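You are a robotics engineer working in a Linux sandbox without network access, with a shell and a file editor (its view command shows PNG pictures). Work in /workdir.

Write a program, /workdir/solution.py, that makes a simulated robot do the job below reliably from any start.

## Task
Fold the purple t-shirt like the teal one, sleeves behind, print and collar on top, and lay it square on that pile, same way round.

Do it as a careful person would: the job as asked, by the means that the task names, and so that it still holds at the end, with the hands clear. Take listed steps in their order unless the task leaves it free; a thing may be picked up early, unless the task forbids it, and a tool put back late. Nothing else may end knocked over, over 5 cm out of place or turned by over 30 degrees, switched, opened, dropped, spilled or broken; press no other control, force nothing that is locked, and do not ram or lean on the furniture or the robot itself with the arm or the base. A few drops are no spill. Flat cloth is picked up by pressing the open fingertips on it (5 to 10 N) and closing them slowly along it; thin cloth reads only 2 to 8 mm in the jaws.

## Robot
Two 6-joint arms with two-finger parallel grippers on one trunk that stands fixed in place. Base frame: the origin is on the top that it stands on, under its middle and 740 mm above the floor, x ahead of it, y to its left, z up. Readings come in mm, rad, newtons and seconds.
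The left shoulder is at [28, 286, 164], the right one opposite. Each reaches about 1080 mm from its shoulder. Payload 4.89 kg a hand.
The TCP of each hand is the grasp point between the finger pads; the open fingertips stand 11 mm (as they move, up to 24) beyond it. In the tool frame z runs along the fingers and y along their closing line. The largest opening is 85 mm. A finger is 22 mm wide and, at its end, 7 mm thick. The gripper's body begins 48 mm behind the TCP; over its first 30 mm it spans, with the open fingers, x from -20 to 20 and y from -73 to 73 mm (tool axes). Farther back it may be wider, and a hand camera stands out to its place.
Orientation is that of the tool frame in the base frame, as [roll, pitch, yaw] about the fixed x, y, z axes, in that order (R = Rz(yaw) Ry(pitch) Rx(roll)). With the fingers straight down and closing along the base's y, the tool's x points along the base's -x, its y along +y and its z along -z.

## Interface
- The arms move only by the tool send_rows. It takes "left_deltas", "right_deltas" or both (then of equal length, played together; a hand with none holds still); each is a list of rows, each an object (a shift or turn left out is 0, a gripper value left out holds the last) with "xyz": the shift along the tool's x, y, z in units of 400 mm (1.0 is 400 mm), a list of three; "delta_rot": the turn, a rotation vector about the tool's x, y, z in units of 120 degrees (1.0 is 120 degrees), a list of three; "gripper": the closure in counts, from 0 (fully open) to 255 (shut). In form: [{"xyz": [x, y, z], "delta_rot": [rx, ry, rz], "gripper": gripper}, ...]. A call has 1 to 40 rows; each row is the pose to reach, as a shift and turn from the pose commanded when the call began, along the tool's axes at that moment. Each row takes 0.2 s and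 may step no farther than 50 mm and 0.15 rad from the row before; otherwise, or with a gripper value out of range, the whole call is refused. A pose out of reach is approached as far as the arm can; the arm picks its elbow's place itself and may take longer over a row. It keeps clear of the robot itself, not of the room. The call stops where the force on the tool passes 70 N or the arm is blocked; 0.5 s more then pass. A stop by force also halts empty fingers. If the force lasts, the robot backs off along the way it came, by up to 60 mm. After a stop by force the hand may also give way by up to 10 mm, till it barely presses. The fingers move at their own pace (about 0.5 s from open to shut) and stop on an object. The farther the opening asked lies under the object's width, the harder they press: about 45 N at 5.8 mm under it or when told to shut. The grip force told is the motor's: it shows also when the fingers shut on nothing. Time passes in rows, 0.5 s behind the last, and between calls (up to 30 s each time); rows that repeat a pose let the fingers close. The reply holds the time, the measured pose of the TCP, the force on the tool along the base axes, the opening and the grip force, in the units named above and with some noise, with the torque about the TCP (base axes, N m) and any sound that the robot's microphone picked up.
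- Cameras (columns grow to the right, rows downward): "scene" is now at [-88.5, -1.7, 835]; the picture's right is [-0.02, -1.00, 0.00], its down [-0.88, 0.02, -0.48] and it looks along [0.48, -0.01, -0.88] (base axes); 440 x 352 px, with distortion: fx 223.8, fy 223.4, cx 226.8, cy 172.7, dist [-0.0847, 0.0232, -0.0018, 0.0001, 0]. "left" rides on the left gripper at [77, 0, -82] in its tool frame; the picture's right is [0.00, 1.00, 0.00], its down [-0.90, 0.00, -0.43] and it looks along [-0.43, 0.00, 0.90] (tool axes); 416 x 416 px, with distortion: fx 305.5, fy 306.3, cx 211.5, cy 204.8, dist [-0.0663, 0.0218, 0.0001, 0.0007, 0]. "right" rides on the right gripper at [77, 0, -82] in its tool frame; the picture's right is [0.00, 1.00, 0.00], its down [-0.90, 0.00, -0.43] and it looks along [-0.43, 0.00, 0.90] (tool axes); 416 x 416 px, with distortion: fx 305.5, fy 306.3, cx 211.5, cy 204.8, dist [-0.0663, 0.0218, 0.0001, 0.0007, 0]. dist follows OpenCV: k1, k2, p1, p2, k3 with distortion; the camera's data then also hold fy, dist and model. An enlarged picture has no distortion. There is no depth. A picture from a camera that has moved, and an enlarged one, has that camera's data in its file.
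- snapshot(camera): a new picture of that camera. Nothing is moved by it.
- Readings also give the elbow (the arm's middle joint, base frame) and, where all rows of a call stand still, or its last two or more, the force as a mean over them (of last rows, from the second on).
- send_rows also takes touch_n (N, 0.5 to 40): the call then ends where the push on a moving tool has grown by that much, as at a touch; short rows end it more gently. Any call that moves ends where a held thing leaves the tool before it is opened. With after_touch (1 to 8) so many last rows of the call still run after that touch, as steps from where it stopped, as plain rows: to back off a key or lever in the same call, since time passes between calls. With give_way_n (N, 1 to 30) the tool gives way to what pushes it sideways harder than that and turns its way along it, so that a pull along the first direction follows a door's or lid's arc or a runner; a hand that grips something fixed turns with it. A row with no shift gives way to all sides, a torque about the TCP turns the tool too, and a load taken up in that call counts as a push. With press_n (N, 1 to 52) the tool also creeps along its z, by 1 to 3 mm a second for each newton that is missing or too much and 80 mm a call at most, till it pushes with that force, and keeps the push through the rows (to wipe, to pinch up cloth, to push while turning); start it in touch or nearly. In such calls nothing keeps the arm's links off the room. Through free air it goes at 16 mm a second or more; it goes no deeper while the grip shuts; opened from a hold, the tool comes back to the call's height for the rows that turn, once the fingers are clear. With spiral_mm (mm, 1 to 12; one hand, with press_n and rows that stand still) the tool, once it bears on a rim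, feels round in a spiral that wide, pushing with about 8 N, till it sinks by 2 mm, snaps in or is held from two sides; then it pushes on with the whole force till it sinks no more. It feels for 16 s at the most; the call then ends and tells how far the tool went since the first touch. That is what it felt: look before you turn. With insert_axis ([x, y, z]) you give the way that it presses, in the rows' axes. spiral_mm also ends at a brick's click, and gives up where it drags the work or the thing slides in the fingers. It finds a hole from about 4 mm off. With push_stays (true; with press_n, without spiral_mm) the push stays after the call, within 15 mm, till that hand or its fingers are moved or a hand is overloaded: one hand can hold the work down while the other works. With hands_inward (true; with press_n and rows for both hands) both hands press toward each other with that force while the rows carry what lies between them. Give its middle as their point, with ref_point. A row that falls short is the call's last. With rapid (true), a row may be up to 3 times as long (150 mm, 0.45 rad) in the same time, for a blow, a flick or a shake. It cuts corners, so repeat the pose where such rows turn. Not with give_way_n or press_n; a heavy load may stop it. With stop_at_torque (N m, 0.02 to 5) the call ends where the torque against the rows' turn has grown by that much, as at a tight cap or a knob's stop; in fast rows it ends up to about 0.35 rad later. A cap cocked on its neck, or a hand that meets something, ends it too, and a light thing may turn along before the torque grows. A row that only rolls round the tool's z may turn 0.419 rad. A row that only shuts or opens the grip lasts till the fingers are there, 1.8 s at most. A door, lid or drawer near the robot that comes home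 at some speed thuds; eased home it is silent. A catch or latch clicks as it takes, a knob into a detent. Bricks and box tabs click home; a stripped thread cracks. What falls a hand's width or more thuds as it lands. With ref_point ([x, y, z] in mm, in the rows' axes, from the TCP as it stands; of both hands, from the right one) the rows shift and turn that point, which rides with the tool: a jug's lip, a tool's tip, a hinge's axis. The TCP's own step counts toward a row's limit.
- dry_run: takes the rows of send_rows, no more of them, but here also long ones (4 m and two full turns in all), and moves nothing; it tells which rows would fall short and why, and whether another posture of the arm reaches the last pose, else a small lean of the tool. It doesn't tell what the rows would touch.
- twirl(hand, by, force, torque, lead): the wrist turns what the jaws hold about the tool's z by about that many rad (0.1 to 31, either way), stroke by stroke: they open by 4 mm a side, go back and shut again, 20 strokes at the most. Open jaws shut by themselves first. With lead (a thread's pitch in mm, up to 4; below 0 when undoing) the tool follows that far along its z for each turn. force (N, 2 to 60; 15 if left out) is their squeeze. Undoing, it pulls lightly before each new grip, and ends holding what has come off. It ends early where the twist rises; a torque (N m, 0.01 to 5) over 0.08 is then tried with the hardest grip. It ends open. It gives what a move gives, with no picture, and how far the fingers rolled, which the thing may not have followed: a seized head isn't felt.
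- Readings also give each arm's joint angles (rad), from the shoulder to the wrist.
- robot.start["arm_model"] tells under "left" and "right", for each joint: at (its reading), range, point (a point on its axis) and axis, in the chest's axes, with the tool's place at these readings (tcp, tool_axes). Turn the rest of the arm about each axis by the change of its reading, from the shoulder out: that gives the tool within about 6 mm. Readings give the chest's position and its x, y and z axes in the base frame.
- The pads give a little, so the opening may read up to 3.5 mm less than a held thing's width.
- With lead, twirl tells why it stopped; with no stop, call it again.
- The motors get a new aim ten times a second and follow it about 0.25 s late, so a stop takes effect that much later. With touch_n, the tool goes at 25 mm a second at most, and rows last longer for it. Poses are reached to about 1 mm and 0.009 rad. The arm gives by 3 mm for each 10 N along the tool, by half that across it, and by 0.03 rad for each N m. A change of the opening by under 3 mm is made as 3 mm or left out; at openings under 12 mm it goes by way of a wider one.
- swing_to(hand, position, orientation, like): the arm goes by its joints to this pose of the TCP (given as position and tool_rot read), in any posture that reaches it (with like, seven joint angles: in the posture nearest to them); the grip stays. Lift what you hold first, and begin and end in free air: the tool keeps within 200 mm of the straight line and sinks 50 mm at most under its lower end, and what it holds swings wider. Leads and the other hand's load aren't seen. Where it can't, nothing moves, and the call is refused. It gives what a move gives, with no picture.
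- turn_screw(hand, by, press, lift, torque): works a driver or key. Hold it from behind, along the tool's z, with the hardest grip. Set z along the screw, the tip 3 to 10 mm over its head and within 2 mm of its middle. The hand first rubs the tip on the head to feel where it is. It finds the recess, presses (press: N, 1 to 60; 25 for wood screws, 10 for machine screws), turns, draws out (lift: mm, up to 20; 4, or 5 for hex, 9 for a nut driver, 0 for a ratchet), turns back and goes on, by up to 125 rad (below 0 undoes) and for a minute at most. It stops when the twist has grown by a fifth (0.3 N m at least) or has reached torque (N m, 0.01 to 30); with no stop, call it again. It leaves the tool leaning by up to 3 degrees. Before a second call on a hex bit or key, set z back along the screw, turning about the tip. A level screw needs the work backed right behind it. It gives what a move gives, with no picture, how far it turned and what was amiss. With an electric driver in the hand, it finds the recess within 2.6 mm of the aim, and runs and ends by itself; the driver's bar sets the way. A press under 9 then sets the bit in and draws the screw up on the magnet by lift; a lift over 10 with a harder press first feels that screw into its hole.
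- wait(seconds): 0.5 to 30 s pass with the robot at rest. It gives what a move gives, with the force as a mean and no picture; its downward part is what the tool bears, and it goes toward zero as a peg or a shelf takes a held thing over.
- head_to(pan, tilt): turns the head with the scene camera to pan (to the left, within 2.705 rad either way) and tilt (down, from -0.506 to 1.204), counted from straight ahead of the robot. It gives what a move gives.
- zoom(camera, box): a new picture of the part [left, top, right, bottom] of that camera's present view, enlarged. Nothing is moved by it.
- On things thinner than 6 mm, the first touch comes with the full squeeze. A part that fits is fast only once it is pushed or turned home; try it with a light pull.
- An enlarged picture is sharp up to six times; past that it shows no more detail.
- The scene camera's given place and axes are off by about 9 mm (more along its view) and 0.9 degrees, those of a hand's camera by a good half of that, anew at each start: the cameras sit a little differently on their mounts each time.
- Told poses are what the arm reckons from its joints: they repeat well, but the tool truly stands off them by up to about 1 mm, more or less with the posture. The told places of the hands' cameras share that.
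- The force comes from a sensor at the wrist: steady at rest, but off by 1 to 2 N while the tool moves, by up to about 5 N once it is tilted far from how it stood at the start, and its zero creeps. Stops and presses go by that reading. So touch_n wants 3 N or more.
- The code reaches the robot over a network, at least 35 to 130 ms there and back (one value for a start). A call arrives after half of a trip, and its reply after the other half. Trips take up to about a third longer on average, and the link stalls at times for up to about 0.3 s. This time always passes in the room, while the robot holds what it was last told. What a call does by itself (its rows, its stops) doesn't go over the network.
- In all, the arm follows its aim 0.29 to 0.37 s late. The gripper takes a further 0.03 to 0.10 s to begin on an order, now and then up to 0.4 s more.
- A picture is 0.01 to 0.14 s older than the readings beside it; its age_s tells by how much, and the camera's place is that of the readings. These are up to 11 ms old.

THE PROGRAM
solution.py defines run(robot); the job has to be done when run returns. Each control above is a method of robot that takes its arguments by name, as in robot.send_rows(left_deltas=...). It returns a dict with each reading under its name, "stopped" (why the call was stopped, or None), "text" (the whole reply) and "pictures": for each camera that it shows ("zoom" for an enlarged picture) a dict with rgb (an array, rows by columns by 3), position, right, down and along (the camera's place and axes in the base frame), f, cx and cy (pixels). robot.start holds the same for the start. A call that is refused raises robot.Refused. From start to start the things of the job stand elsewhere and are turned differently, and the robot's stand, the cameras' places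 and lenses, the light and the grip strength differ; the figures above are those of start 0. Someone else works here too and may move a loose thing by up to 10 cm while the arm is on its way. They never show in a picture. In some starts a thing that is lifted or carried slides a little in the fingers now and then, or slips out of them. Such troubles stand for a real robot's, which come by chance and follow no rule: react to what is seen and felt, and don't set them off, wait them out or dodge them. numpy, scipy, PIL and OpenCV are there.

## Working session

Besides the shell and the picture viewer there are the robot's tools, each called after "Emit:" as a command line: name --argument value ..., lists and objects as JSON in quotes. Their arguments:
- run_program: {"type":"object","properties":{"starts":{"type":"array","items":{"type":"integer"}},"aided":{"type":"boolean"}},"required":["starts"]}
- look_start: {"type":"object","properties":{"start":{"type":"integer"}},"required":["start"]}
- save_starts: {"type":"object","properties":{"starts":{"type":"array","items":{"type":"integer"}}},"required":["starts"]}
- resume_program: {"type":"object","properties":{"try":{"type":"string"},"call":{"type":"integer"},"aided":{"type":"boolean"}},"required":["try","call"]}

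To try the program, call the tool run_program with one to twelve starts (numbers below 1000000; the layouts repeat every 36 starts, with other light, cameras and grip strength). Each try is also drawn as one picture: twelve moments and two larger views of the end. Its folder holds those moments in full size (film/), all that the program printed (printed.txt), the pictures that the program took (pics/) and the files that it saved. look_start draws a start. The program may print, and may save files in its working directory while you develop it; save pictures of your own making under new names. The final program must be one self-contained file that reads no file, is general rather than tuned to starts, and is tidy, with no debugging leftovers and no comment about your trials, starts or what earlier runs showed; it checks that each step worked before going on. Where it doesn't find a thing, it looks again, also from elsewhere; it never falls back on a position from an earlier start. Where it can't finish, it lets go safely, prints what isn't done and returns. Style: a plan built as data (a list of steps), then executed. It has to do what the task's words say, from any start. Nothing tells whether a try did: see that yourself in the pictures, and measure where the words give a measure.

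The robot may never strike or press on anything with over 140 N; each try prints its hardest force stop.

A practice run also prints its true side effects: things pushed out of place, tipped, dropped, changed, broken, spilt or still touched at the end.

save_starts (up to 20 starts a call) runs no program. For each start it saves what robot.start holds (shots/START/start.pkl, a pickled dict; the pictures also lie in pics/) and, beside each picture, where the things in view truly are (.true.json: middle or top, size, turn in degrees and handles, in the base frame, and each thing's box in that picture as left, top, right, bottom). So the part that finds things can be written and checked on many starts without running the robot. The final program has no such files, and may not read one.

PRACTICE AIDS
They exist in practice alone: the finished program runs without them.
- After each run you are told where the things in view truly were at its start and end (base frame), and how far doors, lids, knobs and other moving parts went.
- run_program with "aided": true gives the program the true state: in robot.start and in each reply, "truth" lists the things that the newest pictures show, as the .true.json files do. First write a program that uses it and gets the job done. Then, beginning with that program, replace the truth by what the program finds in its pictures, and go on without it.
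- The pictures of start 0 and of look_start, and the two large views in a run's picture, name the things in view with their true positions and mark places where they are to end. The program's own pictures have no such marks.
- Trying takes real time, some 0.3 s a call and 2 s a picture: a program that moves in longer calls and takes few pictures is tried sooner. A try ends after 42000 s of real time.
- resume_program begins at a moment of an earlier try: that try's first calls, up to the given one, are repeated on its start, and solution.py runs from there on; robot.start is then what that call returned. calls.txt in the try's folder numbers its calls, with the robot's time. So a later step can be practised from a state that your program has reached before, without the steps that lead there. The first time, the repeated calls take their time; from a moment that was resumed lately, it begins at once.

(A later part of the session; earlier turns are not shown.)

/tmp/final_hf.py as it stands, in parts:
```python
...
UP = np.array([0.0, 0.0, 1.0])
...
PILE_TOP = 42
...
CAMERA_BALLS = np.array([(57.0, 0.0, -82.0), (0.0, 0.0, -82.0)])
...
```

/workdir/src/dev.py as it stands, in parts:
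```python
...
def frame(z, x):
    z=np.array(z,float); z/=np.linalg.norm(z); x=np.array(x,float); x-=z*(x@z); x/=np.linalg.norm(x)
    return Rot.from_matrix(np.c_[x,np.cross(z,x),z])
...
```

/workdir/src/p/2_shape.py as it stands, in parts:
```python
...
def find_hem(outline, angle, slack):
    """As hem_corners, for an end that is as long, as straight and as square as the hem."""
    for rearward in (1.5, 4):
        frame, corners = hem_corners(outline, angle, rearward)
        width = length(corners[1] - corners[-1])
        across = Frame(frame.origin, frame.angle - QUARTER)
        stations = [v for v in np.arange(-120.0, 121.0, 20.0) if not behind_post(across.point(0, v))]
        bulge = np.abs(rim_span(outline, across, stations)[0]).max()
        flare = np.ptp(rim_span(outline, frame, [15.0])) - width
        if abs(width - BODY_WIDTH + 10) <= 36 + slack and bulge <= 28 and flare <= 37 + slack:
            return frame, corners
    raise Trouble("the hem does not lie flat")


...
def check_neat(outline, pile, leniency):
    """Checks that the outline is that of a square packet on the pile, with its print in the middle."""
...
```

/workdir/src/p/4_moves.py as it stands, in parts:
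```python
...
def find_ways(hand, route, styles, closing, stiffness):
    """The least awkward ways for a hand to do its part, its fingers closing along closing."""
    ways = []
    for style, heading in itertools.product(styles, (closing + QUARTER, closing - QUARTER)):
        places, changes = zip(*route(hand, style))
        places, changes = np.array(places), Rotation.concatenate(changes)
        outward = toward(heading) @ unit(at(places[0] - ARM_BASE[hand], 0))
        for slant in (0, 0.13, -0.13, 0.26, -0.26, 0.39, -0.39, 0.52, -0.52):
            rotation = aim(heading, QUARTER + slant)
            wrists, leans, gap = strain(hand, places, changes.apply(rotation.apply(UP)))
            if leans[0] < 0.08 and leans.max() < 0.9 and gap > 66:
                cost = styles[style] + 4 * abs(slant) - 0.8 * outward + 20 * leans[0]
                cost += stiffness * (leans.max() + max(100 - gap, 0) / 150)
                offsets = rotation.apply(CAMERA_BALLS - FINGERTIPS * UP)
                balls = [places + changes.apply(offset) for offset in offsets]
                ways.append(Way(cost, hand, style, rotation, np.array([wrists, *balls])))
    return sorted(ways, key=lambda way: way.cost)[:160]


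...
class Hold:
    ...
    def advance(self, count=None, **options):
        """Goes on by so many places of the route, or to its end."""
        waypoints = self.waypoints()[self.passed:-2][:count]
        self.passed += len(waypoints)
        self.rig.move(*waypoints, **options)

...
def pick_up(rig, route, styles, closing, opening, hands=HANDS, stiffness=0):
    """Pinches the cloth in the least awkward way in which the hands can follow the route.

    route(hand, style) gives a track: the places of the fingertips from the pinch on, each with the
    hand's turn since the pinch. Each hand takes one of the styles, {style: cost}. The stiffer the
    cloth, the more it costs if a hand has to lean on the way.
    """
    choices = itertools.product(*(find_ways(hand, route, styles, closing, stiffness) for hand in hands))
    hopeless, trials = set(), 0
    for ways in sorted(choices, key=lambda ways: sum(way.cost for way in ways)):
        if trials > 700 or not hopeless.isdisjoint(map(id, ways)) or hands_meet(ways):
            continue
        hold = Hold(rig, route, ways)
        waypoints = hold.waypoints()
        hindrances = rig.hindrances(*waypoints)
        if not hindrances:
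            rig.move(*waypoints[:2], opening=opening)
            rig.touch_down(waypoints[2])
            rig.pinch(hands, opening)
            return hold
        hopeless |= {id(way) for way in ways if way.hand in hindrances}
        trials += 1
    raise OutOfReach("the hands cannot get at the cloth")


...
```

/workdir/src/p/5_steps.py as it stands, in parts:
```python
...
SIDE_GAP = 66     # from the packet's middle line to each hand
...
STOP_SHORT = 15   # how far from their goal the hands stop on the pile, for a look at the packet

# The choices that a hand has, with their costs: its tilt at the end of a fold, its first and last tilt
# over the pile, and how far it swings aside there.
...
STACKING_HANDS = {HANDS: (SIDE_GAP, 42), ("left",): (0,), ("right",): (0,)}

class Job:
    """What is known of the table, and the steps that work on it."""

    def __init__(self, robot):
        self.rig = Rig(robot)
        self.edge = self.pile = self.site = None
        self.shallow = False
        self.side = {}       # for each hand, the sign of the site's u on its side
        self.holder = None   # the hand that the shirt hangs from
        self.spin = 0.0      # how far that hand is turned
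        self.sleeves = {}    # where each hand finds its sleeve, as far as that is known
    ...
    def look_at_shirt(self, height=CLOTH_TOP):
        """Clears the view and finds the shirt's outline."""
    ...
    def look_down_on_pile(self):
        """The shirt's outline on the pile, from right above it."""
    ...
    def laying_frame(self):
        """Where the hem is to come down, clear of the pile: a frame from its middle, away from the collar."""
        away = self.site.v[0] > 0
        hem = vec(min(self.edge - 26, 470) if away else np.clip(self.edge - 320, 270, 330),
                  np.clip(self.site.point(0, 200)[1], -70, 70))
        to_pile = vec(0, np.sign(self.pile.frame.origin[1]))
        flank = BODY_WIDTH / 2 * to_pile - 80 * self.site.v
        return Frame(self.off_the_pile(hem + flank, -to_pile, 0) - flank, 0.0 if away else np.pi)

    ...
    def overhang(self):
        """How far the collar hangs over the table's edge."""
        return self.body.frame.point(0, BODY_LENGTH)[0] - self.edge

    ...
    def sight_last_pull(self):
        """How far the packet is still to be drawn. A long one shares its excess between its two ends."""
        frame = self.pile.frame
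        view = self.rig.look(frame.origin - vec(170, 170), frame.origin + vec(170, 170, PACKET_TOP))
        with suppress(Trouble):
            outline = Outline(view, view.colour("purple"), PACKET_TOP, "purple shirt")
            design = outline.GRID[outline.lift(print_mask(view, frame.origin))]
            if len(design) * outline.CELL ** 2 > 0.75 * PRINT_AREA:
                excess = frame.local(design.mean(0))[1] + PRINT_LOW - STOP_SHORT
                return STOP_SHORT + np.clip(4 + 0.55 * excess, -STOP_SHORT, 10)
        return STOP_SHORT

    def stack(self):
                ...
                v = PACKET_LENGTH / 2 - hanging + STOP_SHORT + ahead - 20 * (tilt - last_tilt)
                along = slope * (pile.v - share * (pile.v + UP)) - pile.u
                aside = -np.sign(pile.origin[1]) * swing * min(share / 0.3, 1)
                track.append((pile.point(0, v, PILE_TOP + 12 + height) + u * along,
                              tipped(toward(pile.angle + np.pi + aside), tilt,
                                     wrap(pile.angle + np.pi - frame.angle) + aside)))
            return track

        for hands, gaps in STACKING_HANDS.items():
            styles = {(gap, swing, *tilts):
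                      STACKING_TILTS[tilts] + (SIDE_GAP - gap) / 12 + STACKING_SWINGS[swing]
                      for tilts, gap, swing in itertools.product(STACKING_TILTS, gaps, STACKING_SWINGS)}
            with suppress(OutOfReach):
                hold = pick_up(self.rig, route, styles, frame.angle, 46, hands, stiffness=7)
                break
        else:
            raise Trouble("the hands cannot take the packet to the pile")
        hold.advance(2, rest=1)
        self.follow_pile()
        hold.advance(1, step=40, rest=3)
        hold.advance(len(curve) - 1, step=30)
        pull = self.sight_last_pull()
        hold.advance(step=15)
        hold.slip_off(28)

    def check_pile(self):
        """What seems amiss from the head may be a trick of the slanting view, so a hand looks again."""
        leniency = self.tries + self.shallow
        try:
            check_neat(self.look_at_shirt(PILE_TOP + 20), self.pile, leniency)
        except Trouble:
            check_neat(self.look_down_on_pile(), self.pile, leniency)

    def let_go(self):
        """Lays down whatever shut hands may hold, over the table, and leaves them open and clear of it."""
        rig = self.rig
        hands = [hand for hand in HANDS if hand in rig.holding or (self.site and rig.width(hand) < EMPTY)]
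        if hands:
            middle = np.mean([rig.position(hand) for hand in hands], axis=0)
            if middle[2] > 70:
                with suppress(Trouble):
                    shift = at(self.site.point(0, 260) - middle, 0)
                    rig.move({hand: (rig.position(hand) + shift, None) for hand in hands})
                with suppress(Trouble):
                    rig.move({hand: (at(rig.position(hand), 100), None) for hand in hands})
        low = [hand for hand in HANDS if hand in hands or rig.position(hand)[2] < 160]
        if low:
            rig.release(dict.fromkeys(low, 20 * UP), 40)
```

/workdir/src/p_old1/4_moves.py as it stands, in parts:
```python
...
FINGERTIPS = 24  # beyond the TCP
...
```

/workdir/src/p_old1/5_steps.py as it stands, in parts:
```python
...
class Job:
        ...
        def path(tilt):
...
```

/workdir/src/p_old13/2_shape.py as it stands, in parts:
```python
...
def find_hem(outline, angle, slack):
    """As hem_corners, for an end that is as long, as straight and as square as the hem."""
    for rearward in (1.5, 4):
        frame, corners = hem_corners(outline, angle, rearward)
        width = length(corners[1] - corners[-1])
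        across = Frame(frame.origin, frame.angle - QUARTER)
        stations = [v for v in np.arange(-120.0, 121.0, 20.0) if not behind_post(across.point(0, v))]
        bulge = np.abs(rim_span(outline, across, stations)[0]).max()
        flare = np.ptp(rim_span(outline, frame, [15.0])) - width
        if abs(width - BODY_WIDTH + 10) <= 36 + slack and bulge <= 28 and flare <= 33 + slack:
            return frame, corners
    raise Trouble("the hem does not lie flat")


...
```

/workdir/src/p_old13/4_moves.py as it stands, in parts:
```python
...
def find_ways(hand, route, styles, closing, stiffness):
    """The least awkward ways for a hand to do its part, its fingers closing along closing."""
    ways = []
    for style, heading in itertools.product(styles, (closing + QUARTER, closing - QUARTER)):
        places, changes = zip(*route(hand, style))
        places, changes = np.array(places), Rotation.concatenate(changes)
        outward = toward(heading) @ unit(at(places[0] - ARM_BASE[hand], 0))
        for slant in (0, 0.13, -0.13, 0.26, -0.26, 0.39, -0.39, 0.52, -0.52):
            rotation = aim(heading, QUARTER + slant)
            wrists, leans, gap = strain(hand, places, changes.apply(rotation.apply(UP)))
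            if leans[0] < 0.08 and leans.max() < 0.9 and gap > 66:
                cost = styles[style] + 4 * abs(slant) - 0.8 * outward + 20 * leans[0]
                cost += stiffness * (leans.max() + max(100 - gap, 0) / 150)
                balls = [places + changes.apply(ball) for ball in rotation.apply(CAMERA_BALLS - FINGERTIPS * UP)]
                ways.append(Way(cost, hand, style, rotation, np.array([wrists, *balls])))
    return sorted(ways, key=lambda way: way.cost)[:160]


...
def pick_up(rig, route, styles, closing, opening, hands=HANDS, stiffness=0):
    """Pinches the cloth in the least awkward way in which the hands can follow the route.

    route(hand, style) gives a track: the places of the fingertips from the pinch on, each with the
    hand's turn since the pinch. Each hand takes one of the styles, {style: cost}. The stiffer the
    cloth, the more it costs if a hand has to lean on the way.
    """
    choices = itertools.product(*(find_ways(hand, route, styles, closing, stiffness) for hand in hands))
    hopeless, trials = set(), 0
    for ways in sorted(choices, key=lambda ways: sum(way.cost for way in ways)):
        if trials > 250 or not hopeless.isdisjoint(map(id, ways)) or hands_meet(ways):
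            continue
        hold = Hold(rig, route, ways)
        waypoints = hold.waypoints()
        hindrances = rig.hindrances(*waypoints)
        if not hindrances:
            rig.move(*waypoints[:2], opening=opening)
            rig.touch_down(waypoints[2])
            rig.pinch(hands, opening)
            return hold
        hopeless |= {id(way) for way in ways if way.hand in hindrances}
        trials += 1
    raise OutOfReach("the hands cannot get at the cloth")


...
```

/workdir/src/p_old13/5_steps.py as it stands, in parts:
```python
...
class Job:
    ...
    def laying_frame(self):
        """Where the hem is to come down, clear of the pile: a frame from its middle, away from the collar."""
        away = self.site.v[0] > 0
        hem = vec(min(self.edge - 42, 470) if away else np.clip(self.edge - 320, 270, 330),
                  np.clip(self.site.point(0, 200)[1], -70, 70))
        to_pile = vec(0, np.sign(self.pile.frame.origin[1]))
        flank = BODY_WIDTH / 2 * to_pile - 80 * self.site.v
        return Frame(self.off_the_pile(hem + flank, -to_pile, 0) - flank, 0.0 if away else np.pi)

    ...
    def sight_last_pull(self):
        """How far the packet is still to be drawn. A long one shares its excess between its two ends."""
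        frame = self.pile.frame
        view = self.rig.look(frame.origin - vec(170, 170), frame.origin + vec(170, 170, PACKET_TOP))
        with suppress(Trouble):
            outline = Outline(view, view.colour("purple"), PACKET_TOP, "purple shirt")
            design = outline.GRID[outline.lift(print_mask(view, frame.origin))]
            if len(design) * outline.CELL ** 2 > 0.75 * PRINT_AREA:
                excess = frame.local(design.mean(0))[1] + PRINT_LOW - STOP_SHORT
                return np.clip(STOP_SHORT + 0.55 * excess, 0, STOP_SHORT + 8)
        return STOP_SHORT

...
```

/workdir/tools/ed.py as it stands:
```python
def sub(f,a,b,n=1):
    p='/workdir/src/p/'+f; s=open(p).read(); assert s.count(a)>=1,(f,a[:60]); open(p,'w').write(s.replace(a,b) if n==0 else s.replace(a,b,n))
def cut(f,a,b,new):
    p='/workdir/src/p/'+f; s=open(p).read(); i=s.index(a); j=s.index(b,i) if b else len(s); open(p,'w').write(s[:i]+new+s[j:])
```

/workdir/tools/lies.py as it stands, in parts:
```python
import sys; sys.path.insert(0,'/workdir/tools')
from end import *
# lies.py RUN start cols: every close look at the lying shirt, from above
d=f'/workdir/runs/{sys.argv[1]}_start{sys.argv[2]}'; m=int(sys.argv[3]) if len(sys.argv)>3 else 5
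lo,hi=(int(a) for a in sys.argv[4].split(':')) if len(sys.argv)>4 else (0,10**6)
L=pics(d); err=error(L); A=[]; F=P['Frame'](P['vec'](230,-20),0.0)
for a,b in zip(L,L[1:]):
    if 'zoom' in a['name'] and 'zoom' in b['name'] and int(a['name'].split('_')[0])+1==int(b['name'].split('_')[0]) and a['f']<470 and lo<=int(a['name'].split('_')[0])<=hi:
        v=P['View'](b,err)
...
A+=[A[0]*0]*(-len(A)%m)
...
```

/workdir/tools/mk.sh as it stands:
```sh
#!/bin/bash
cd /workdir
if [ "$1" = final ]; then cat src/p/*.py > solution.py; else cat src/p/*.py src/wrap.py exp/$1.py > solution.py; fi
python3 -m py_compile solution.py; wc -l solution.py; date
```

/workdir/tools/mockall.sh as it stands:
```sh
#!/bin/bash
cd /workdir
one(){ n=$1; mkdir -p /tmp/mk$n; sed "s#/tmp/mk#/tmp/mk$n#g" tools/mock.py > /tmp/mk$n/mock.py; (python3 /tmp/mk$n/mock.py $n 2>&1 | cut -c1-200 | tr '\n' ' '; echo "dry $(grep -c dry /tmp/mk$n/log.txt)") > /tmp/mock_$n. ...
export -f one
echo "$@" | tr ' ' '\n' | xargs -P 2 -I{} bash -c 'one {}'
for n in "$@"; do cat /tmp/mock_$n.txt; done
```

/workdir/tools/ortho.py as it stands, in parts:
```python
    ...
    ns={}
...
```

View /workdir/view/b.png

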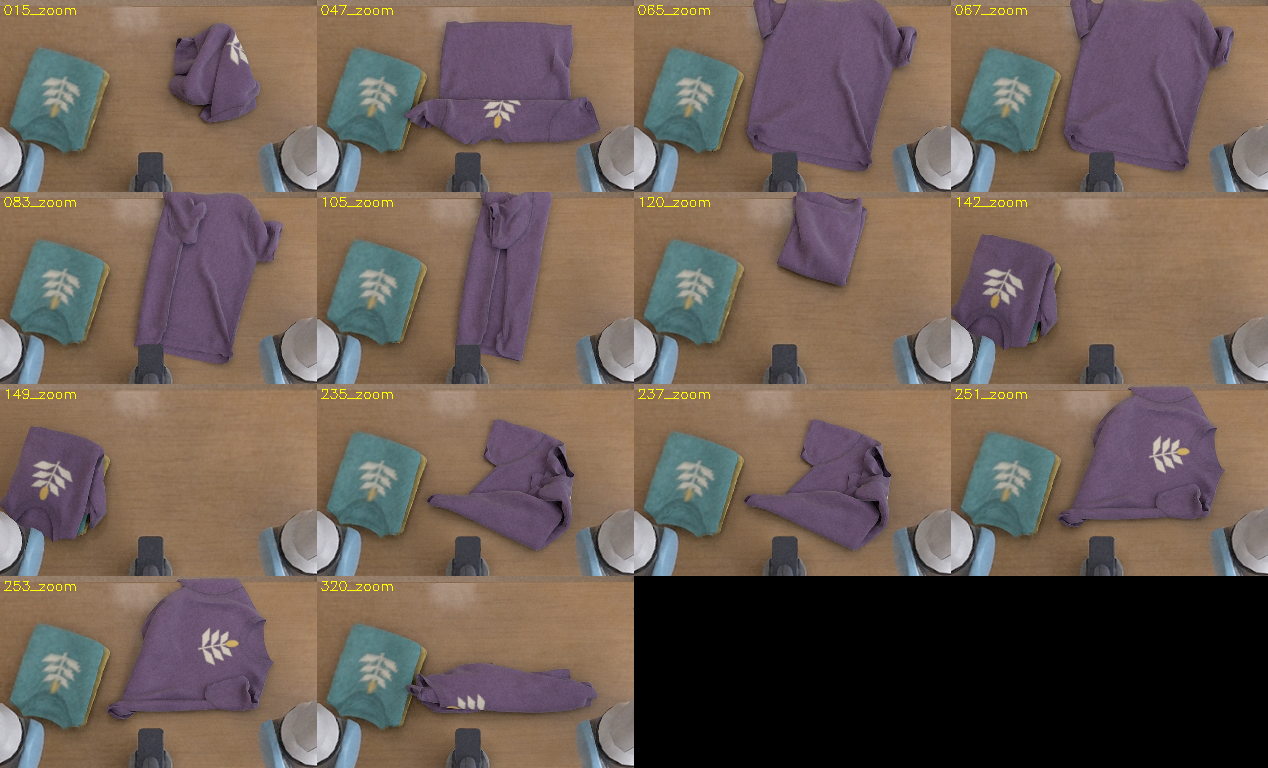

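```bash
cd /workdir; cat tools/ed.py; cp -r src/p src/p_hemfirst; cp src/p_old13/*.py src/p/; grep -n "def fold_hem" -A32 src/p/5_steps.py; cat src/p/6_plan.py
```

```text
def sub(f,a,b,n=1):
    p='/workdir/src/p/'+f; s=open(p).read(); assert s.count(a)>=1,(f,a[:60]); open(p,'w').write(s.replace(a,b) if n==0 else s.replace(a,b,n))
def cut(f,a,b,new):
    p='/workdir/src/p/'+f; s=open(p).read(); i=s.index(a); j=s.index(b,i) if b else len(s); open(p,'w').write(s[:i]+new+s[j:])
430:    def fold_hem(self):
431-        """Folds the hem up over the shoulders, first drawing them onto the table if they overhang."""
432-        rig, frame = self.rig, self.body.frame
433-        drag = self.overhang() + 20 if self.overhang() > -5 else 0
434-        seen = min(frame.local(self.outline.rim)[1].max(), BODY_LENGTH + 15)
435-        middle, collar = 0, BODY_LENGTH - drag if drag else seen - STRIP_CREEP
436-        top = 80 + 1.15 * drag
437-        styles = {(tilt, 10 + 4 * self.tries + more): cost + more / 25
438-                  for tilt, cost in FOLDING_TILTS.items() for more in (0, 10, 22)}
439-
440-        def route(hand, style):
441-            tilt, inside = style
442-            u, end = self.side[hand] * SIDE_GAP, collar - 45 + inside
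443-            start = frame.point(u, frame.local(self.body.corners[self.side[hand]])[1] + inside, 7)
444-            if not drag:
445-                return fold_track(start, frame.point(u, end, 20), tilt)
446-            curve = [(inside + 15, top / 2, 0), (inside + 5, top, 0), (end - 230, max(0.85 * top, 150), 0),
447-                     (end - 130, 140, 0), (end - 60, 85, 0), (end - 20, 45, 0.6), (end, 20, 1)]
448-            return [(start, LEVEL)] + [(frame.point(u + middle, v, z), tipped(frame.v, share * tilt))
449-                                       for v, z, share in curve]
450-
451-        hold = pick_up(rig, route, styles, frame.angle, 40)
452-        if drag:
453-            hold.advance(5, step=36, rest=1)
454-            middle, collar = self.sight_shoulders(frame, collar)
455-        hold.advance()
456-        hold.slip_off(24)
457-
458-    def sight_shoulders(self, frame, expected):
459-        """The u of the shoulders' middle and the v of the collar, as the hands' cameras see them."""
460-        rims = {}
461-        for hand in HANDS:
462-            with suppress(Trouble):


# ---------------------------------------------------------------- the plan

# When a step fails, the plan goes on from the first of its back_to, next time from the second, and so on.
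Step = namedtuple("Step", "name action back_to")

SETBACKS = 20
AFRESH = [Job.lift_shirt]
PLAN = [
    Step("calibrate the scene camera", Job.calibrate, [Job.calibrate]),
    Step("find the pile and room to fold", Job.survey, [Job.calibrate]),
    Step("lift the shirt", Job.lift_shirt, AFRESH),
    Step("take it by both sleeves", Job.take_sleeves, AFRESH),
    Step("lay it out", Job.lay_out, AFRESH),
    Step("see the hem lie flat", Job.check_hem, AFRESH),
    Step("lay it on its face", Job.lay_face_down, [Job.check_hem] * 2 + AFRESH),
    Step("see it lie face down", Job.check_face, AFRESH),
    Step("see it lie spread", Job.check_spread, [Job.check_hem] * 2 + AFRESH),
    Step("fold in the left side", Job.fold_left, [Job.check_spread, Job.check_hem] + AFRESH),
    Step("see the left side folded", Job.check_left, AFRESH),
    Step("fold in the right side", Job.fold_right, [Job.check_left] * 2 + AFRESH),
    Step("see both sides folded", Job.check_strip, AFRESH),
    Step("fold up the hem", Job.fold_hem, [Job.check_strip] * 2 + AFRESH),
    Step("see the packet's size", Job.check_packet, AFRESH),
    Step("lay it on the pile", Job.stack, [Job.check_packet] * 2 + AFRESH),
    Step("see it lie square, print up", Job.check_pile, AFRESH),
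]


def run(robot):
    job = Job(robot)
    actions = [step.action for step in PLAN]
    index, failures = 0, [0] * len(PLAN)
    while index < len(PLAN):
        step = PLAN[index]
        job.tries = min(failures[index], 3)
        try:
            step.action(job)
            index += 1
        except (Trouble, robot.Refused) as trouble:
            print(f"Could not {step.name}: {trouble}.")
            with suppress(Trouble, robot.Refused):
                job.let_go()
            if sum(failures) == SETBACKS:
                print("Not done: " + "; ".join(step.name for step in PLAN[index:]) + ".")
                return
            back_to = step.back_to[failures[index] % len(step.back_to)]
            failures[index] += 1
            index = actions.index(back_to)
    print("The purple t-shirt lies folded on the pile.")
```

```bash
cd /workdir; python3 - <<'E'
import sys; sys.path.insert(0,'tools')
from ed import *
sub('2_shape.py','flare <= 33 + slack','flare <= 37 + slack')
sub('4_moves.py','''                balls = [places + changes.apply(ball) for ball in rotation.apply(CAMERA_BALLS - FINGERTIPS * UP)]
''','''                offsets = rotation.apply(CAMERA_BALLS - FINGERTIPS * UP)
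                balls = [places + changes.apply(offset) for offset in offsets]
''')
sub('4_moves.py','trials > 250','trials > 700')
sub('5_steps.py','min(self.edge - 42, 470)','min(self.edge - 26, 470)')
sub('5_steps.py','return np.clip(STOP_SHORT + 0.55 * excess, 0, STOP_SHORT + 8)','return STOP_SHORT + np.clip(4 + 0.55 * excess, -STOP_SHORT, 10)')
cut('5_steps.py','    def check_pile(self):','    def let_go(self):','''    def check_pile(self):
        """What seems amiss from the head may be a trick of the slanting view, so a hand looks again.

        Shoulders that hung over the table's edge fold into a bulkier packet.
        """
        leniency = self.tries + (self.overhang() > 45)
        try:
            check_neat(self.look_at_shirt(PILE_TOP + 20), self.pile, leniency)
        except Trouble:
            check_neat(self.look_down_on_pile(), self.pile, leniency)

''')
cut('5_steps.py','# The choices that a hand has','\n\nclass Job:','''# The choices that a hand has, with their costs: its tilt at the end of a fold and, over the pile, its first
# and last tilt, how far it swings aside and its gap from the packet's middle line.
FOLDING_TILTS = {0.5: 0, 0.25: 0.5, 0.0: 1}
STACKING_TILTS = {(0.6, 0.6): 0, (0.9, 0.6): 0.1, (1.2, 0.6): 0.4, (0.3, 0.3): 0.5, (0.0, 0.0): 1}
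STACKING_SWINGS = {0.0: 0, 0.45: 0.675, 0.9: 1.35}
STACKING_GAPS = {SIDE_GAP: 0, 42: 2}
''')
cut('5_steps.py','        for hands, gaps in STACKING_HANDS.items():','        hold.advance(2, rest=1)','''        styles = {(gap, swing, *tilts): STACKING_TILTS[tilts] + STACKING_GAPS[gap] + STACKING_SWINGS[swing]
                  for tilts, gap, swing in itertools.product(STACKING_TILTS, STACKING_GAPS, STACKING_SWINGS)}
        hold = pick_up(self.rig, route, styles, frame.angle, 46, stiffness=7)
''')
E
ls exp/h4.py; cat exp/h4.py | head -50; tools/mk.sh h4; tools/mockall.sh 0 2 7 12 15 18 21 29 30 35
```

```text
exp/h4.py

MOCK=False; FORCE=False
_run=run; N=[0]
SETBACKS=8; CAP=620
def top_views(job):
    rig=job.rig; p=job.pile.frame; hand='left' if p.origin[1]>0 else 'right'; q=aim(0,QUARTER+0.3)
    for P in (at(p.origin,400)+vec(70,0),at(p.origin,400)+vec(150,-60*SIDE[hand])):
        if not rig.hindrances({hand:(P,q),OTHER[hand]:(vec(560,300*SIDE[OTHER[hand]],380),None)}):
            rig.move({hand:(P,q),OTHER[hand]:(vec(560,300*SIDE[OTHER[hand]],380),None)},opening=85,rest=1); rig.hand_view(hand); break
    rig.park()
def run(robot):
    spy=Spy(robot)
    def wrapped(f):
        def g(job):
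            spy.job=job; spy.tag=f.__name__
            try:
                f(job)
                if f.__name__=='check_face':
                    N[0]+=1
                    if N[0]==2: job.sleeves={job.holder:job.sleeves[job.holder]}
                    if N[0]<=2: raise Trouble('forced')
                if f.__name__=='check_pile' and FORCE and job.edge>520 and not job.tries: raise Trouble('forced')
            except Exception as e:
                log('!!',f.__name__,repr(e)); raise
            finally:
                if f.__name__=='check_pile':
                    spy.tag='top'
                    with suppress(Trouble): top_views(job)
                spy.save()
            if f.__name__ in('survey','lay_face_down'): log('site',job.edge,job.pile.frame.origin.round(),round(job.pile.frame.angle,2),job.site.origin,round(job.site.angle,2))
        return g
    lp=Job.sight_shoulders
    def sight_shoulders(job,frame,expected):
        r=lp(job,frame,expected); log('COLLAR',round(expected),np.round(r),'edge',job.edge); return r
    Job.sight_shoulders=sight_shoulders
    tt=Rig.tauten
    def tauten(rig,shifts):
        a=length(rig.position('left')-rig.position('right')); tt(rig,shifts); log('TAUT',round(a),round(length(rig.position('left')-rig.position('right'))),rig.reply['left_contact_force'],rig.reply['right_contact_force'])
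        rig.look(vec(0,-520),vec(700,520,500))
    Rig.tauten=tauten
    sd=Rig.send
    def send(rig,rows,openings=(),**o):
        try: sd(rig,rows,openings,**o)
        finally:
            if not o and rig.miss(rows[-1])>12: log('   MISS',[(h,np.round(p[0]).tolist()) for h,p in rows[-1].items()],rig.reply['text'][:500].replace('\n',' | '))
    Rig.send=send
    pu=pick_up
    def pick(*a,**k):
        h=pu(*a,**k); log('WAYS',[(w.hand[0],w.style,np.round(w.rotation.apply([1,0,0])[:2],1).tolist(),np.round(w.rotation.apply(UP)[:2],2).tolist(),round(w.cost,1)) for w in h.ways]); return h
    globals()['pick_up']=pick
1610 solution.py
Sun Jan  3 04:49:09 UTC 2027
Could not see it lie face down: forced. Could not see it lie face down: forced. The purple t-shirt lies folded on the pile. 0 t 230 dry 3
Could not see it lie face down: forced. Could not see it lie face down: forced. The purple t-shirt lies folded on the pile. 2 t 233 dry 3
Could not see it lie face down: forced. Could not see it lie face down: forced. The purple t-shirt lies folded on the pile. 7 t 233 dry 3
Could not see it lie face down: forced. Could not see it lie face down: forced. The purple t-shirt lies folded on the pile. 12 t 236 dry 0
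Could not see it lie face down: forced. Could not see it lie face down: forced. The purple t-shirt lies folded on the pile. 15 t 237 dry 0
Could not see it lie face down: forced. Could not see it lie face down: forced. The purple t-shirt lies folded on the pile. 18 t 226 dry 0
Could not see it lie face down: forced. Could not see it lie face down: forced. The purple t-shirt lies folded on the pile. 21 t 227 dry 0
Could not see it lie face down: forced. Could not see it lie face down: forced. The purple t-shirt lies folded on the pile. 29 t 235 dry 0
Could not see it lie face down: forced. Could not see it lie face down: forced. The purple t-shirt lies folded on the pile. 30 t 233 dry 3
Could not see it lie face down: forced. Could not see it lie face down: forced. The purple t-shirt lies folded on the pile. 35 t 231 dry 3
```

```bash
cd /workdir; tools/mk.sh final; cp solution.py src/final_039.py; python3 -m pyflakes solution.py 2>/dev/null; awk 'length>112' solution.py | wc -l
```

```text
1521 solution.py
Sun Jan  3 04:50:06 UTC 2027
0
```

Emit:
run_program --starts '[200,201,202,203,204,205,206,207,208,209,210,211]'

```text
start 200: the program ran to its end; ended at 175 s after 107 calls; force stops 0; side effects: none; picture: runs/039_start200/film.png
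truly, at the start (base frame, mm): purple t-shirt middle [369.0, -79.0, 24.0], its own corners (two of the hem, then the upper outer ends) [[398.0, -67.0, 1.0], [374.0, -58.0, 1.0], [324.0, -109.0, 1.0], [373.0, 4.0, 7.0]], the middle of its top edge [378.0, -139.0, 10.0], 23% lying open; folded teal t-shirt middle [421.0, 305.0, 31.0], turned 89.0 degrees; folded yellow t-shirt middle [423.0, 304.0, 10.0], turned 86.0 degrees
truly, at the end (base frame, mm): purple t-shirt middle [441.0, 308.0, 56.0], its own corners (two of the hem, then the upper outer ends) [[354.0, 270.0, 43.0], [391.0, 363.0, 51.0], [381.0, 288.0, 60.0], [418.0, 359.0, 52.0]], the middle of its top edge [312.0, 300.0, 43.0], 29% lying open; folded teal t-shirt middle [422.0, 305.0, 31.0], turned 89.0 degrees; folded yellow t-shirt middle [423.0, 304.0, 10.0], turned 86.0 degrees
The purple t-shirt lies folded on the pile.

start 201: the program ran to its end; ended at 206 s after 131 calls; force stops 0; side effects: none; picture: runs/039_start201/film.png
truly, at the start (base frame, mm): purple t-shirt middle [131.0, 156.0, 24.0], its own corners (two of the hem, then the upper outer ends) [[106.0, 138.0, 1.0], [131.0, 136.0, 1.0], [167.0, 196.0, 1.0], [146.0, 75.0, 7.0]], the middle of its top edge [108.0, 213.0, 10.0], 24% lying open
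truly, at the end (base frame, mm): purple t-shirt middle [234.0, -228.0, 56.0], its own corners (two of the hem, then the upper outer ends) [[319.0, -203.0, 44.0], [282.0, -308.0, 58.0], [258.0, -202.0, 46.0], [282.0, -274.0, 58.0]], the middle of its top edge [349.0, -283.0, 43.0], 30% lying open
Could not fold in the right side: the fingers shut on nothing.
The purple t-shirt lies folded on the pile.

start 202: the program ran to its end; ended at 327 s after 184 calls; force stops 0; side effects: none; picture: runs/039_start202/film.png
truly, at the start (base frame, mm): purple t-shirt middle [340.0, -122.0, 24.0], its own corners (two of the hem, then the upper outer ends) [[371.0, -122.0, 1.0], [352.0, -105.0, 1.0], [287.0, -132.0, 1.0], [376.0, -47.0, 7.0]], the middle of its top edge [325.0, -181.0, 10.0], 23% lying open; folded teal t-shirt middle [285.0, 262.0, 31.0], turned 77.0 degrees; folded yellow t-shirt middle [287.0, 261.0, 10.0], turned 75.0 degrees
truly, at the end (base frame, mm): purple t-shirt middle [299.0, 255.0, 56.0], its own corners (two of the hem, then the upper outer ends) [[212.0, 223.0, 45.0], [241.0, 321.0, 43.0], [233.0, 244.0, 48.0], [249.0, 266.0, 47.0]], the middle of its top edge [171.0, 286.0, 42.0], 29% lying open
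Could not see the hem lie flat: the shirt has no straight end.
Could not see the hem lie flat: the hem does not lie flat.
Could not see the hem lie flat: the shirt has no straight end.
The purple t-shirt lies folded on the pile.

start 203: the program ran to its end; ended at 183 s after 101 calls; force stops 0; side effects: none; picture: runs/039_start203/film.png
truly, at the start (base frame, mm): purple t-shirt middle [366.0, -104.0, 24.0], its own corners (two of the hem, then the upper outer ends) [[395.0, -94.0, 1.0], [372.0, -84.0, 1.0], [320.0, -132.0, 1.0], [374.0, -22.0, 7.0]], the middle of its top edge [372.0, -165.0, 10.0], 24% lying open; folded teal t-shirt middle [273.0, 276.0, 31.0], turned 104.0 degrees
truly, at the end (base frame, mm): purple t-shirt middle [288.0, 277.0, 57.0], its own corners (two of the hem, then the upper outer ends) [[214.0, 215.0, 45.0], [199.0, 303.0, 46.0], [249.0, 250.0, 59.0], [251.0, 323.0, 59.0]], the middle of its top edge [167.0, 245.0, 43.0], 28% lying open
The purple t-shirt lies folded on the pile.

start 204: the program ran to its end; ended at 175 s after 106 calls; force stops 0; side effects: none; picture: runs/039_start204/film.png
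truly, at the start (base frame, mm): purple t-shirt middle [387.0, -93.0, 24.0], its own corners (two of the hem, then the upper outer ends) [[416.0, -81.0, 1.0], [392.0, -72.0, 1.0], [342.0, -122.0, 1.0], [392.0, -10.0, 7.0]], the middle of its top edge [395.0, -153.0, 10.0], 23% lying open; folded teal t-shirt middle [307.0, 328.0, 31.0], turned 100.0 degrees; folded yellow t-shirt middle [307.0, 319.0, 10.0], turned 97.0 degrees
truly, at the end (base frame, mm): purple t-shirt middle [315.0, 329.0, 56.0], its own corners (two of the hem, then the upper outer ends) [[246.0, 268.0, 44.0], [218.0, 351.0, 58.0], [277.0, 284.0, 62.0], [273.0, 358.0, 50.0]], the middle of its top edge [197.0, 316.0, 43.0], 28% lying open
The purple t-shirt lies folded on the pile.

start 205: the program ran to its end; ended at 216 s after 127 calls; force stops 0; side effects: none; picture: runs/039_start205/film.png
truly, at the start (base frame, mm): purple t-shirt middle [420.0, -76.0, 24.0], its own corners (two of the hem, then the upper outer ends) [[444.0, -57.0, 1.0], [419.0, -55.0, 1.0], [384.0, -117.0, 1.0], [401.0, 5.0, 7.0]], the middle of its top edge [444.0, -131.0, 10.0], 24% lying open; folded teal t-shirt middle [299.0, 276.0, 31.0], turned 82.0 degrees; folded yellow t-shirt middle [301.0, 279.0, 10.0], turned 80.0 degrees
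truly, at the end (base frame, mm): purple t-shirt middle [308.0, 272.0, 56.0], its own corners (two of the hem, then the upper outer ends) [[215.0, 230.0, 50.0], [235.0, 337.0, 46.0], [292.0, 311.0, 51.0], [293.0, 243.0, 53.0]], the middle of its top edge [186.0, 293.0, 42.0], 29% lying open; folded teal t-shirt middle [299.0, 276.0, 31.0], turned 82.0 degrees
Could not see it lie spread: a sleeve is curled up.
The purple t-shirt lies folded on the pile.

start 206: the program ran to its end; ended at 199 s after 117 calls; force stops 0; side effects: none; picture: runs/039_start206/film.png
truly, at the start (base frame, mm): purple t-shirt middle [260.0, 73.0, 24.0], its own corners (two of the hem, then the upper outer ends) [[290.0, 77.0, 1.0], [269.0, 91.0, 1.0], [208.0, 55.0, 1.0], [285.0, 151.0, 7.0]], the middle of its top edge [253.0, 13.0, 10.0], 23% lying open; folded teal t-shirt middle [297.0, 379.0, 31.0], turned 60.0 degrees; folded yellow t-shirt middle [299.0, 370.0, 10.0], turned 58.0 degrees
truly, at the end (base frame, mm): purple t-shirt middle [308.0, 367.0, 57.0], its own corners (two of the hem, then the upper outer ends) [[197.0, 378.0, 43.0], [265.0, 455.0, 50.0], [261.0, 360.0, 62.0], [309.0, 420.0, 51.0]], the middle of its top edge [199.0, 426.0, 43.0], 28% lying open; folded teal t-shirt middle [297.0, 379.0, 31.0], turned 60.0 degrees; folded yellow t-shirt middle [299.0, 370.0, 10.0], turned 58.0 degrees
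The purple t-shirt lies folded on the pile.

start 207: the program ran to its end; ended at 176 s after 115 calls; force stops 0; side effects: none; picture: runs/039_start207/film.png
truly, at the start (base frame, mm): purple t-shirt middle [297.0, -31.0, 24.0], its own corners (two of the hem, then the upper outer ends) [[326.0, -21.0, 1.0], [302.0, -11.0, 1.0], [251.0, -60.0, 1.0], [303.0, 51.0, 7.0]], the middle of its top edge [304.0, -92.0, 10.0], 24% lying open; folded teal t-shirt middle [326.0, 311.0, 31.0], turned 113.0 degrees; folded yellow t-shirt middle [329.0, 309.0, 10.0], turned 111.0 degrees
truly, at the end (base frame, mm): purple t-shirt middle [340.0, 316.0, 57.0], its own corners (two of the hem, then the upper outer ends) [[281.0, 233.0, 44.0], [255.0, 325.0, 54.0], [301.0, 290.0, 54.0], [289.0, 328.0, 64.0]], the middle of its top edge [229.0, 267.0, 43.0], 29% lying open; folded teal t-shirt middle [327.0, 311.0, 31.0], turned 113.0 degrees
The purple t-shirt lies folded on the pile.

start 208: the program ran to its end; ended at 176 s after 119 calls; force stops 0; side effects: none; picture: runs/039_start208/film.png
truly, at the start (base frame, mm): purple t-shirt middle [302.0, 11.0, 24.0], its own corners (two of the hem, then the upper outer ends) [[332.0, 8.0, 1.0], [316.0, 27.0, 1.0], [248.0, 6.0, 1.0], [344.0, 82.0, 7.0]], the middle of its top edge [281.0, -46.0, 10.0], 23% lying open; folded teal t-shirt middle [259.0, 281.0, 31.0], turned 73.0 degrees; folded yellow t-shirt middle [261.0, 277.0, 10.0], turned 71.0 degrees
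truly, at the end (base frame, mm): purple t-shirt middle [270.0, 278.0, 57.0], its own corners (two of the hem, then the upper outer ends) [[189.0, 272.0, 54.0], [212.0, 360.0, 46.0], [211.0, 265.0, 66.0], [225.0, 317.0, 48.0]], the middle of its top edge [153.0, 309.0, 43.0], 28% lying open
The purple t-shirt lies folded on the pile.

start 209: the program ran to its end; ended at 571 s after 383 calls; force stops 0; side effects: none; picture: runs/039_start209/film.png
truly, at the start (base frame, mm): purple t-shirt middle [156.0, -90.0, 24.0], its own corners (two of the hem, then the upper outer ends) [[185.0, -80.0, 1.0], [162.0, -70.0, 1.0], [110.0, -118.0, 1.0], [164.0, -8.0, 7.0]], the middle of its top edge [162.0, -151.0, 10.0], 23% lying open; folded teal t-shirt middle [241.0, 245.0, 31.0], turned 91.0 degrees; folded yellow t-shirt middle [243.0, 242.0, 10.0], turned 89.0 degrees
truly, at the end (base frame, mm): purple t-shirt middle [266.0, 246.0, 60.0], its own corners (two of the hem, then the upper outer ends) [[177.0, 204.0, 49.0], [158.0, 272.0, 46.0], [219.0, 236.0, 63.0], [259.0, 300.0, 60.0]], the middle of its top edge [159.0, 228.0, 45.0], 24% lying open
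Could not see it lie square, print up: the shirt is not folded square.
Could not see the hem lie flat: the hem does not lie flat.
Could not see the hem lie flat: the hem does not lie flat.
The purple t-shirt lies folded on the pile.

start 210: the program ran to its end; ended at 210 s after 136 calls; force stops 0; side effects: none; picture: runs/039_start210/film.png
truly, at the start (base frame, mm): purple t-shirt middle [246.0, -111.0, 24.0], its own corners (two of the hem, then the upper outer ends) [[275.0, -104.0, 1.0], [253.0, -92.0, 1.0], [197.0, -136.0, 1.0], [260.0, -30.0, 7.0]], the middle of its top edge [246.0, -172.0, 10.0], 24% lying open
truly, at the end (base frame, mm): purple t-shirt middle [229.0, 208.0, 57.0], its own corners (two of the hem, then the upper outer ends) [[154.0, 184.0, 52.0], [179.0, 280.0, 48.0], [218.0, 263.0, 56.0], [205.0, 224.0, 48.0]], the middle of its top edge [121.0, 290.0, 42.0], 29% lying open
Could not see it lie spread: a sleeve is curled up.
The purple t-shirt lies folded on the pile.

start 211: the program ran to its end; ended at 180 s after 110 calls; force stops 0; side effects: none; picture: runs/039_start211/film.png
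truly, at the start (base frame, mm): purple t-shirt middle [283.0, -53.0, 24.0], its own corners (two of the hem, then the upper outer ends) [[312.0, -41.0, 1.0], [288.0, -32.0, 1.0], [238.0, -82.0, 1.0], [288.0, 30.0, 7.0]], the middle of its top edge [292.0, -113.0, 10.0], 24% lying open; folded teal t-shirt middle [302.0, 304.0, 31.0], turned 106.0 degrees; folded yellow t-shirt middle [303.0, 296.0, 10.0], turned 103.0 degrees
truly, at the end (base frame, mm): purple t-shirt middle [313.0, 303.0, 56.0], its own corners (two of the hem, then the upper outer ends) [[255.0, 227.0, 44.0], [233.0, 322.0, 45.0], [258.0, 260.0, 61.0], [258.0, 316.0, 50.0]], the middle of its top edge [191.0, 261.0, 42.0], 30% lying open
The purple t-shirt lies folded on the pile.
```

```bash
cd /workdir; cat tools/end.py; python3 tools/end.py 039
```

```text
import sys; sys.path.insert(0,'/workdir/tools')
from ortho import *
import json,os
from PIL import Image
def pics(d):
    out=[]
    for j in sorted(glob.glob(d+'/pics/*.json'),key=lambda s:int(os.path.basename(s).split('_')[0])):
        if 'true' in j: continue
        p=json.load(open(j)); p['rgb']=np.array(Image.open(j[:-5]+'.png').convert('RGB')); p['name']=os.path.basename(j)[:-5]; out.append(p)
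    return out
def error(L):
    Z=[p for p in L if 'zoom' in p['name']][:4]; S=[]; i=0
    for x,y,heading in ((430,200,np.pi/2),(220,130,2.2)):
        for hand in P['HANDS']:
            pos=P['vec'](x,y*P['SIDE'][hand],170); rot=P['leaned'](hand,pos,P['aim'](-heading*P['SIDE'][hand],0.8))
            px,m=P['find_fingertips'](Z[i],pos,rot)
            if m>0.6: S.append((Z[i],pos,px))
            i+=1
    return P['mount_error'](S)
def piles(L,err):
    out=[]
    for p in L:
        if 'zoom' not in p['name'] or p['f']<480: continue
        try:
            q=P['find_pile'](P['View'](p,err))
            if abs(q.width-178)<12 and abs(q.length-219)<12: out.append((p,q))
        except Exception: pass
    return out
def orth(p,err,frame,z,half,cell,gamma=0.7):
    return ortho(dict(pic=p,err=err,cam='zscene' if 'zoom' in p['name'] else 'hand'),frame,z,half,cell,gamma)
if __name__=='__main__':
    run=sys.argv[1]; ns=sys.argv[2].split(',') if len(sys.argv)>2 and sys.argv[2]!='all' else [d.split('start')[-1] for d in sorted(glob.glob(f'/workdir/runs/{run}_start*'))]
    m=int(sys.argv[3]) if len(sys.argv)>3 else 4; c=float(sys.argv[4]) if len(sys.argv)>4 else 0.8
    A=[]
    for n in ns:
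        L=pics(f'/workdir/runs/{run}_start{n}'); err=error(L); Q=piles(L,err); F=Q[-1][1].frame
        p=[p for p in L if 'zoom' in p['name']][-1]
        v=P['View'](p,err); o=P['Outline'](v,v.colour('purple'),62,'s'); f,w,l=o.box(F.angle); u,vv=F.local(o.rim)
        pts=o.GRID[o.lift(P['print_mask'](v,o.middle),75)]
        pu,pv=f.local(pts) if len(pts) else (np.array([99]),np.array([99]))
        print(f"{n}: pile {F.origin[:2].round()} {np.degrees(F.angle)-90:.0f} | {w:.0f}x{l:.0f} turn {np.degrees(P['wrap'](f.angle-F.angle)):.0f} fill {o.area/w/l:.2f} edges L {u.max()-94.5:.0f} R {-u.min()-94.5:.0f} top {vv.max()-114.5:.0f} bottom {-vv.min()-114.5:.0f} print {pu.mean():.0f} {pv.mean():.0f} last {L[-1]['name']}")
        for q,z in [(p,62)]+([(L[-1],57)] if 'zoom' not in L[-1]['name'] else []):
            im=orth(q,err,F,z,(130,150),c); h,ww=im.shape[:2]
            cv2.rectangle(im,(int(ww/2-94.5/c),int(h/2-114.5/c)),(int(ww/2+94.5/c),int(h/2+114.5/c)),(255,255,0),1)
            cv2.putText(im,n,(3,16),0,0.55,(255,255,0),1); A.append(im)
    A+=[A[0]*0]*(-len(A)%m)
    cv2.imwrite('/workdir/view/b.png',np.vstack([np.hstack(A[i:i+m]) for i in range(0,len(A),m)])[...,::-1])
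200: pile [418. 306.] 90 | 188x252 turn 0 fill 0.91 edges L -3 R 2 top 12 bottom 12 print 14 -3 last 129_zoom
201: pile [ 246. -228.] -106 | 203x230 turn 0 fill 0.86 edges L 10 R 4 top -2 bottom 3 print -10 -0 last 156_zoom
202: pile [285. 259.] 78 | 194x247 turn -2 fill 0.90 edges L 5 R 2 top 16 bottom 5 print -6 -2 last 215_zoom
203: pile [272. 272.] -256 | 189x240 turn -1 fill 0.88 edges L 5 R -4 top 10 bottom 1 print 8 -7 last 124_zoom
204: pile [303. 325.] -260 | 201x242 turn 7 fill 0.86 edges L 9 R 4 top 12 bottom 3 print 4 -12 last 130_zoom
205: pile [297. 277.] 84 | 201x244 turn -1 fill 0.87 edges L 12 R 0 top 17 bottom -0 print -1 -11 last 152_zoom
206: pile [297. 375.] 62 | 208x232 turn -5 fill 0.84 edges L 14 R 2 top 6 bottom 2 print 5 -7 last 141_left
207: pile [324. 309.] -246 | 198x243 turn -1 fill 0.90 edges L 7 R 2 top 8 bottom 8 print 8 -4 last 137_zoom
208: pile [260. 280.] 75 | 198x241 turn -1 fill 0.88 edges L -0 R 11 top 10 bottom 2 print 14 -7 last 141_zoom
209: pile [241. 243.] -268 | 193x227 turn 6 fill 0.86 edges L 9 R -4 top -7 bottom 11 print 5 -9 last 426_zoom
210: pile [209. 207.] 63 | 206x234 turn 0 fill 0.86 edges L 5 R 12 top 3 bottom 2 print -0 -8 last 162_zoom
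211: pile [299. 302.] -253 | 198x252 turn 3 fill 0.89 edges L 11 R -2 top 22 bottom 4 print 8 -6 last 133_zoom
```

View /workdir/view/b.png

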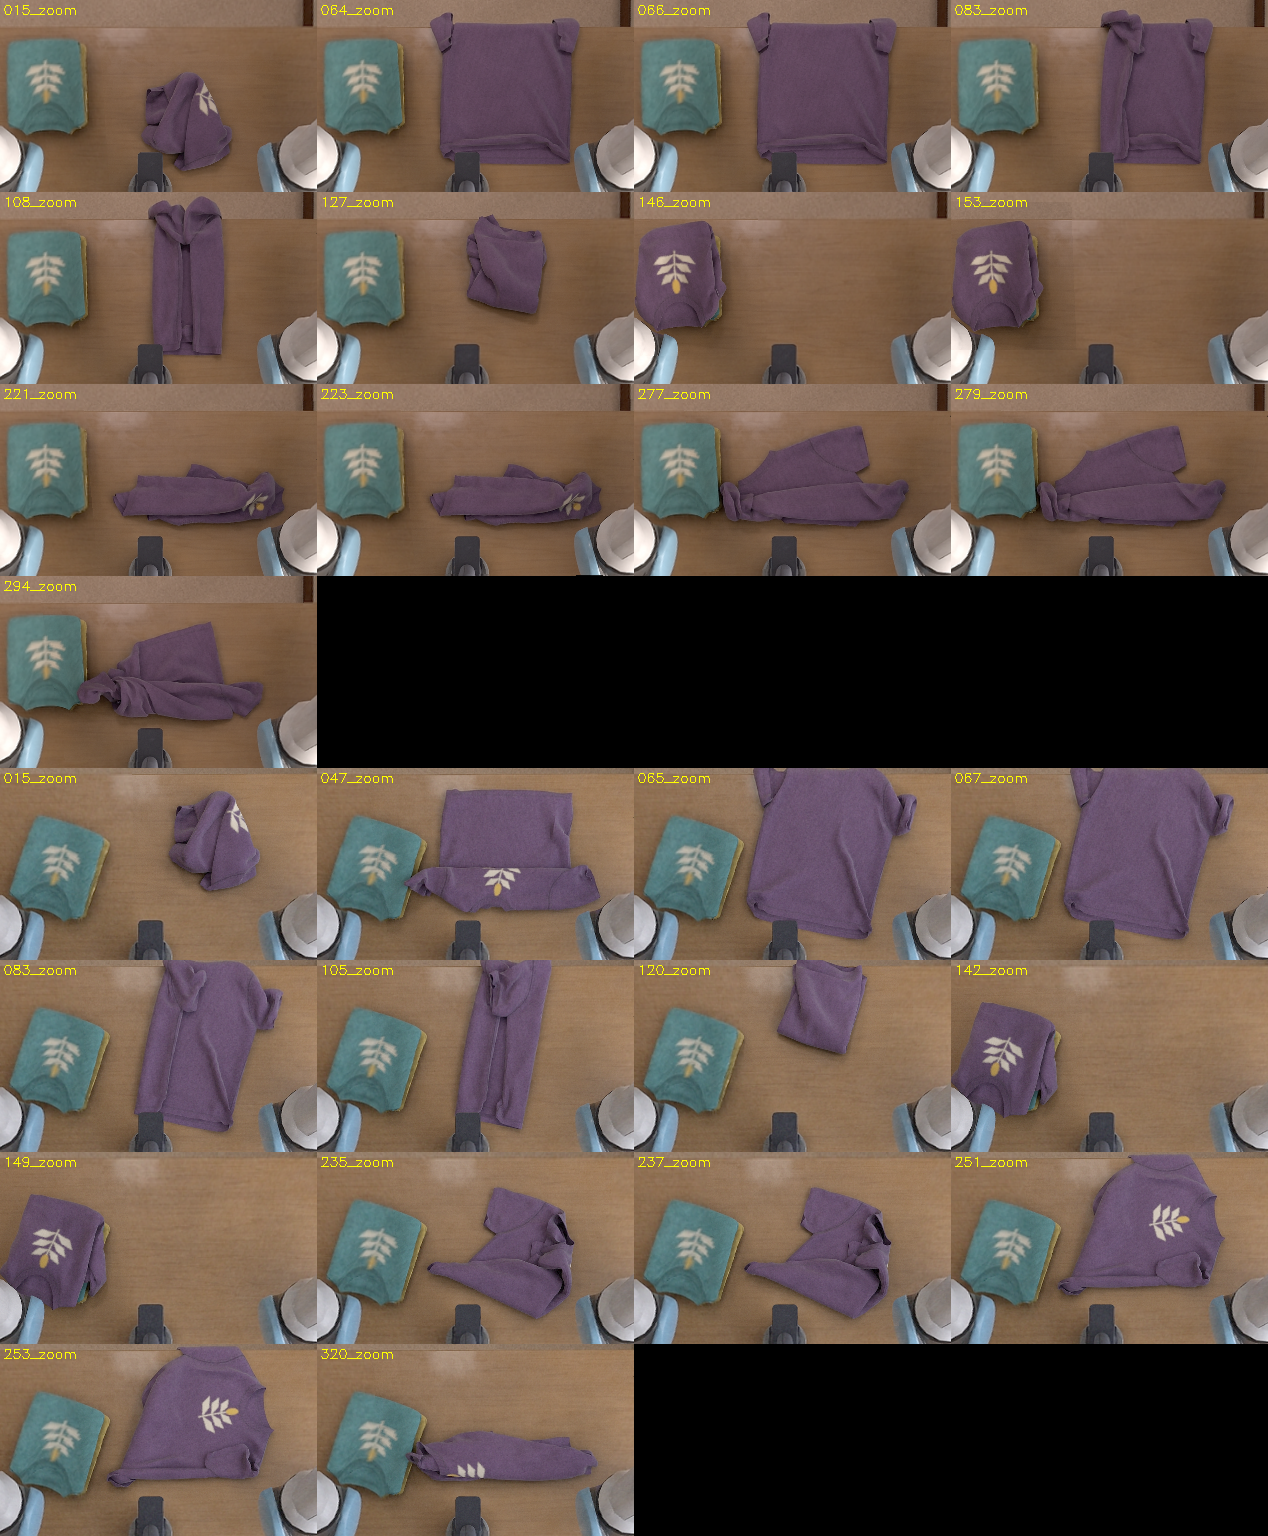

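```bash
cd /workdir; python3 tools/lies.py 039 209 4; cp view/b.png view/c.png; python3 tools/lies.py 039 210 4; python3 -c "
import cv2,numpy as np
a=cv2.imread('/workdir/view/c.png');b=cv2.imread('/workdir/view/b.png');print(a.shape,b.shape)
cv2.imwrite('/workdir/view/b.png',np.vstack([a,b]))"
```

```text
(960, 1268, 3) (576, 1268, 3)
```

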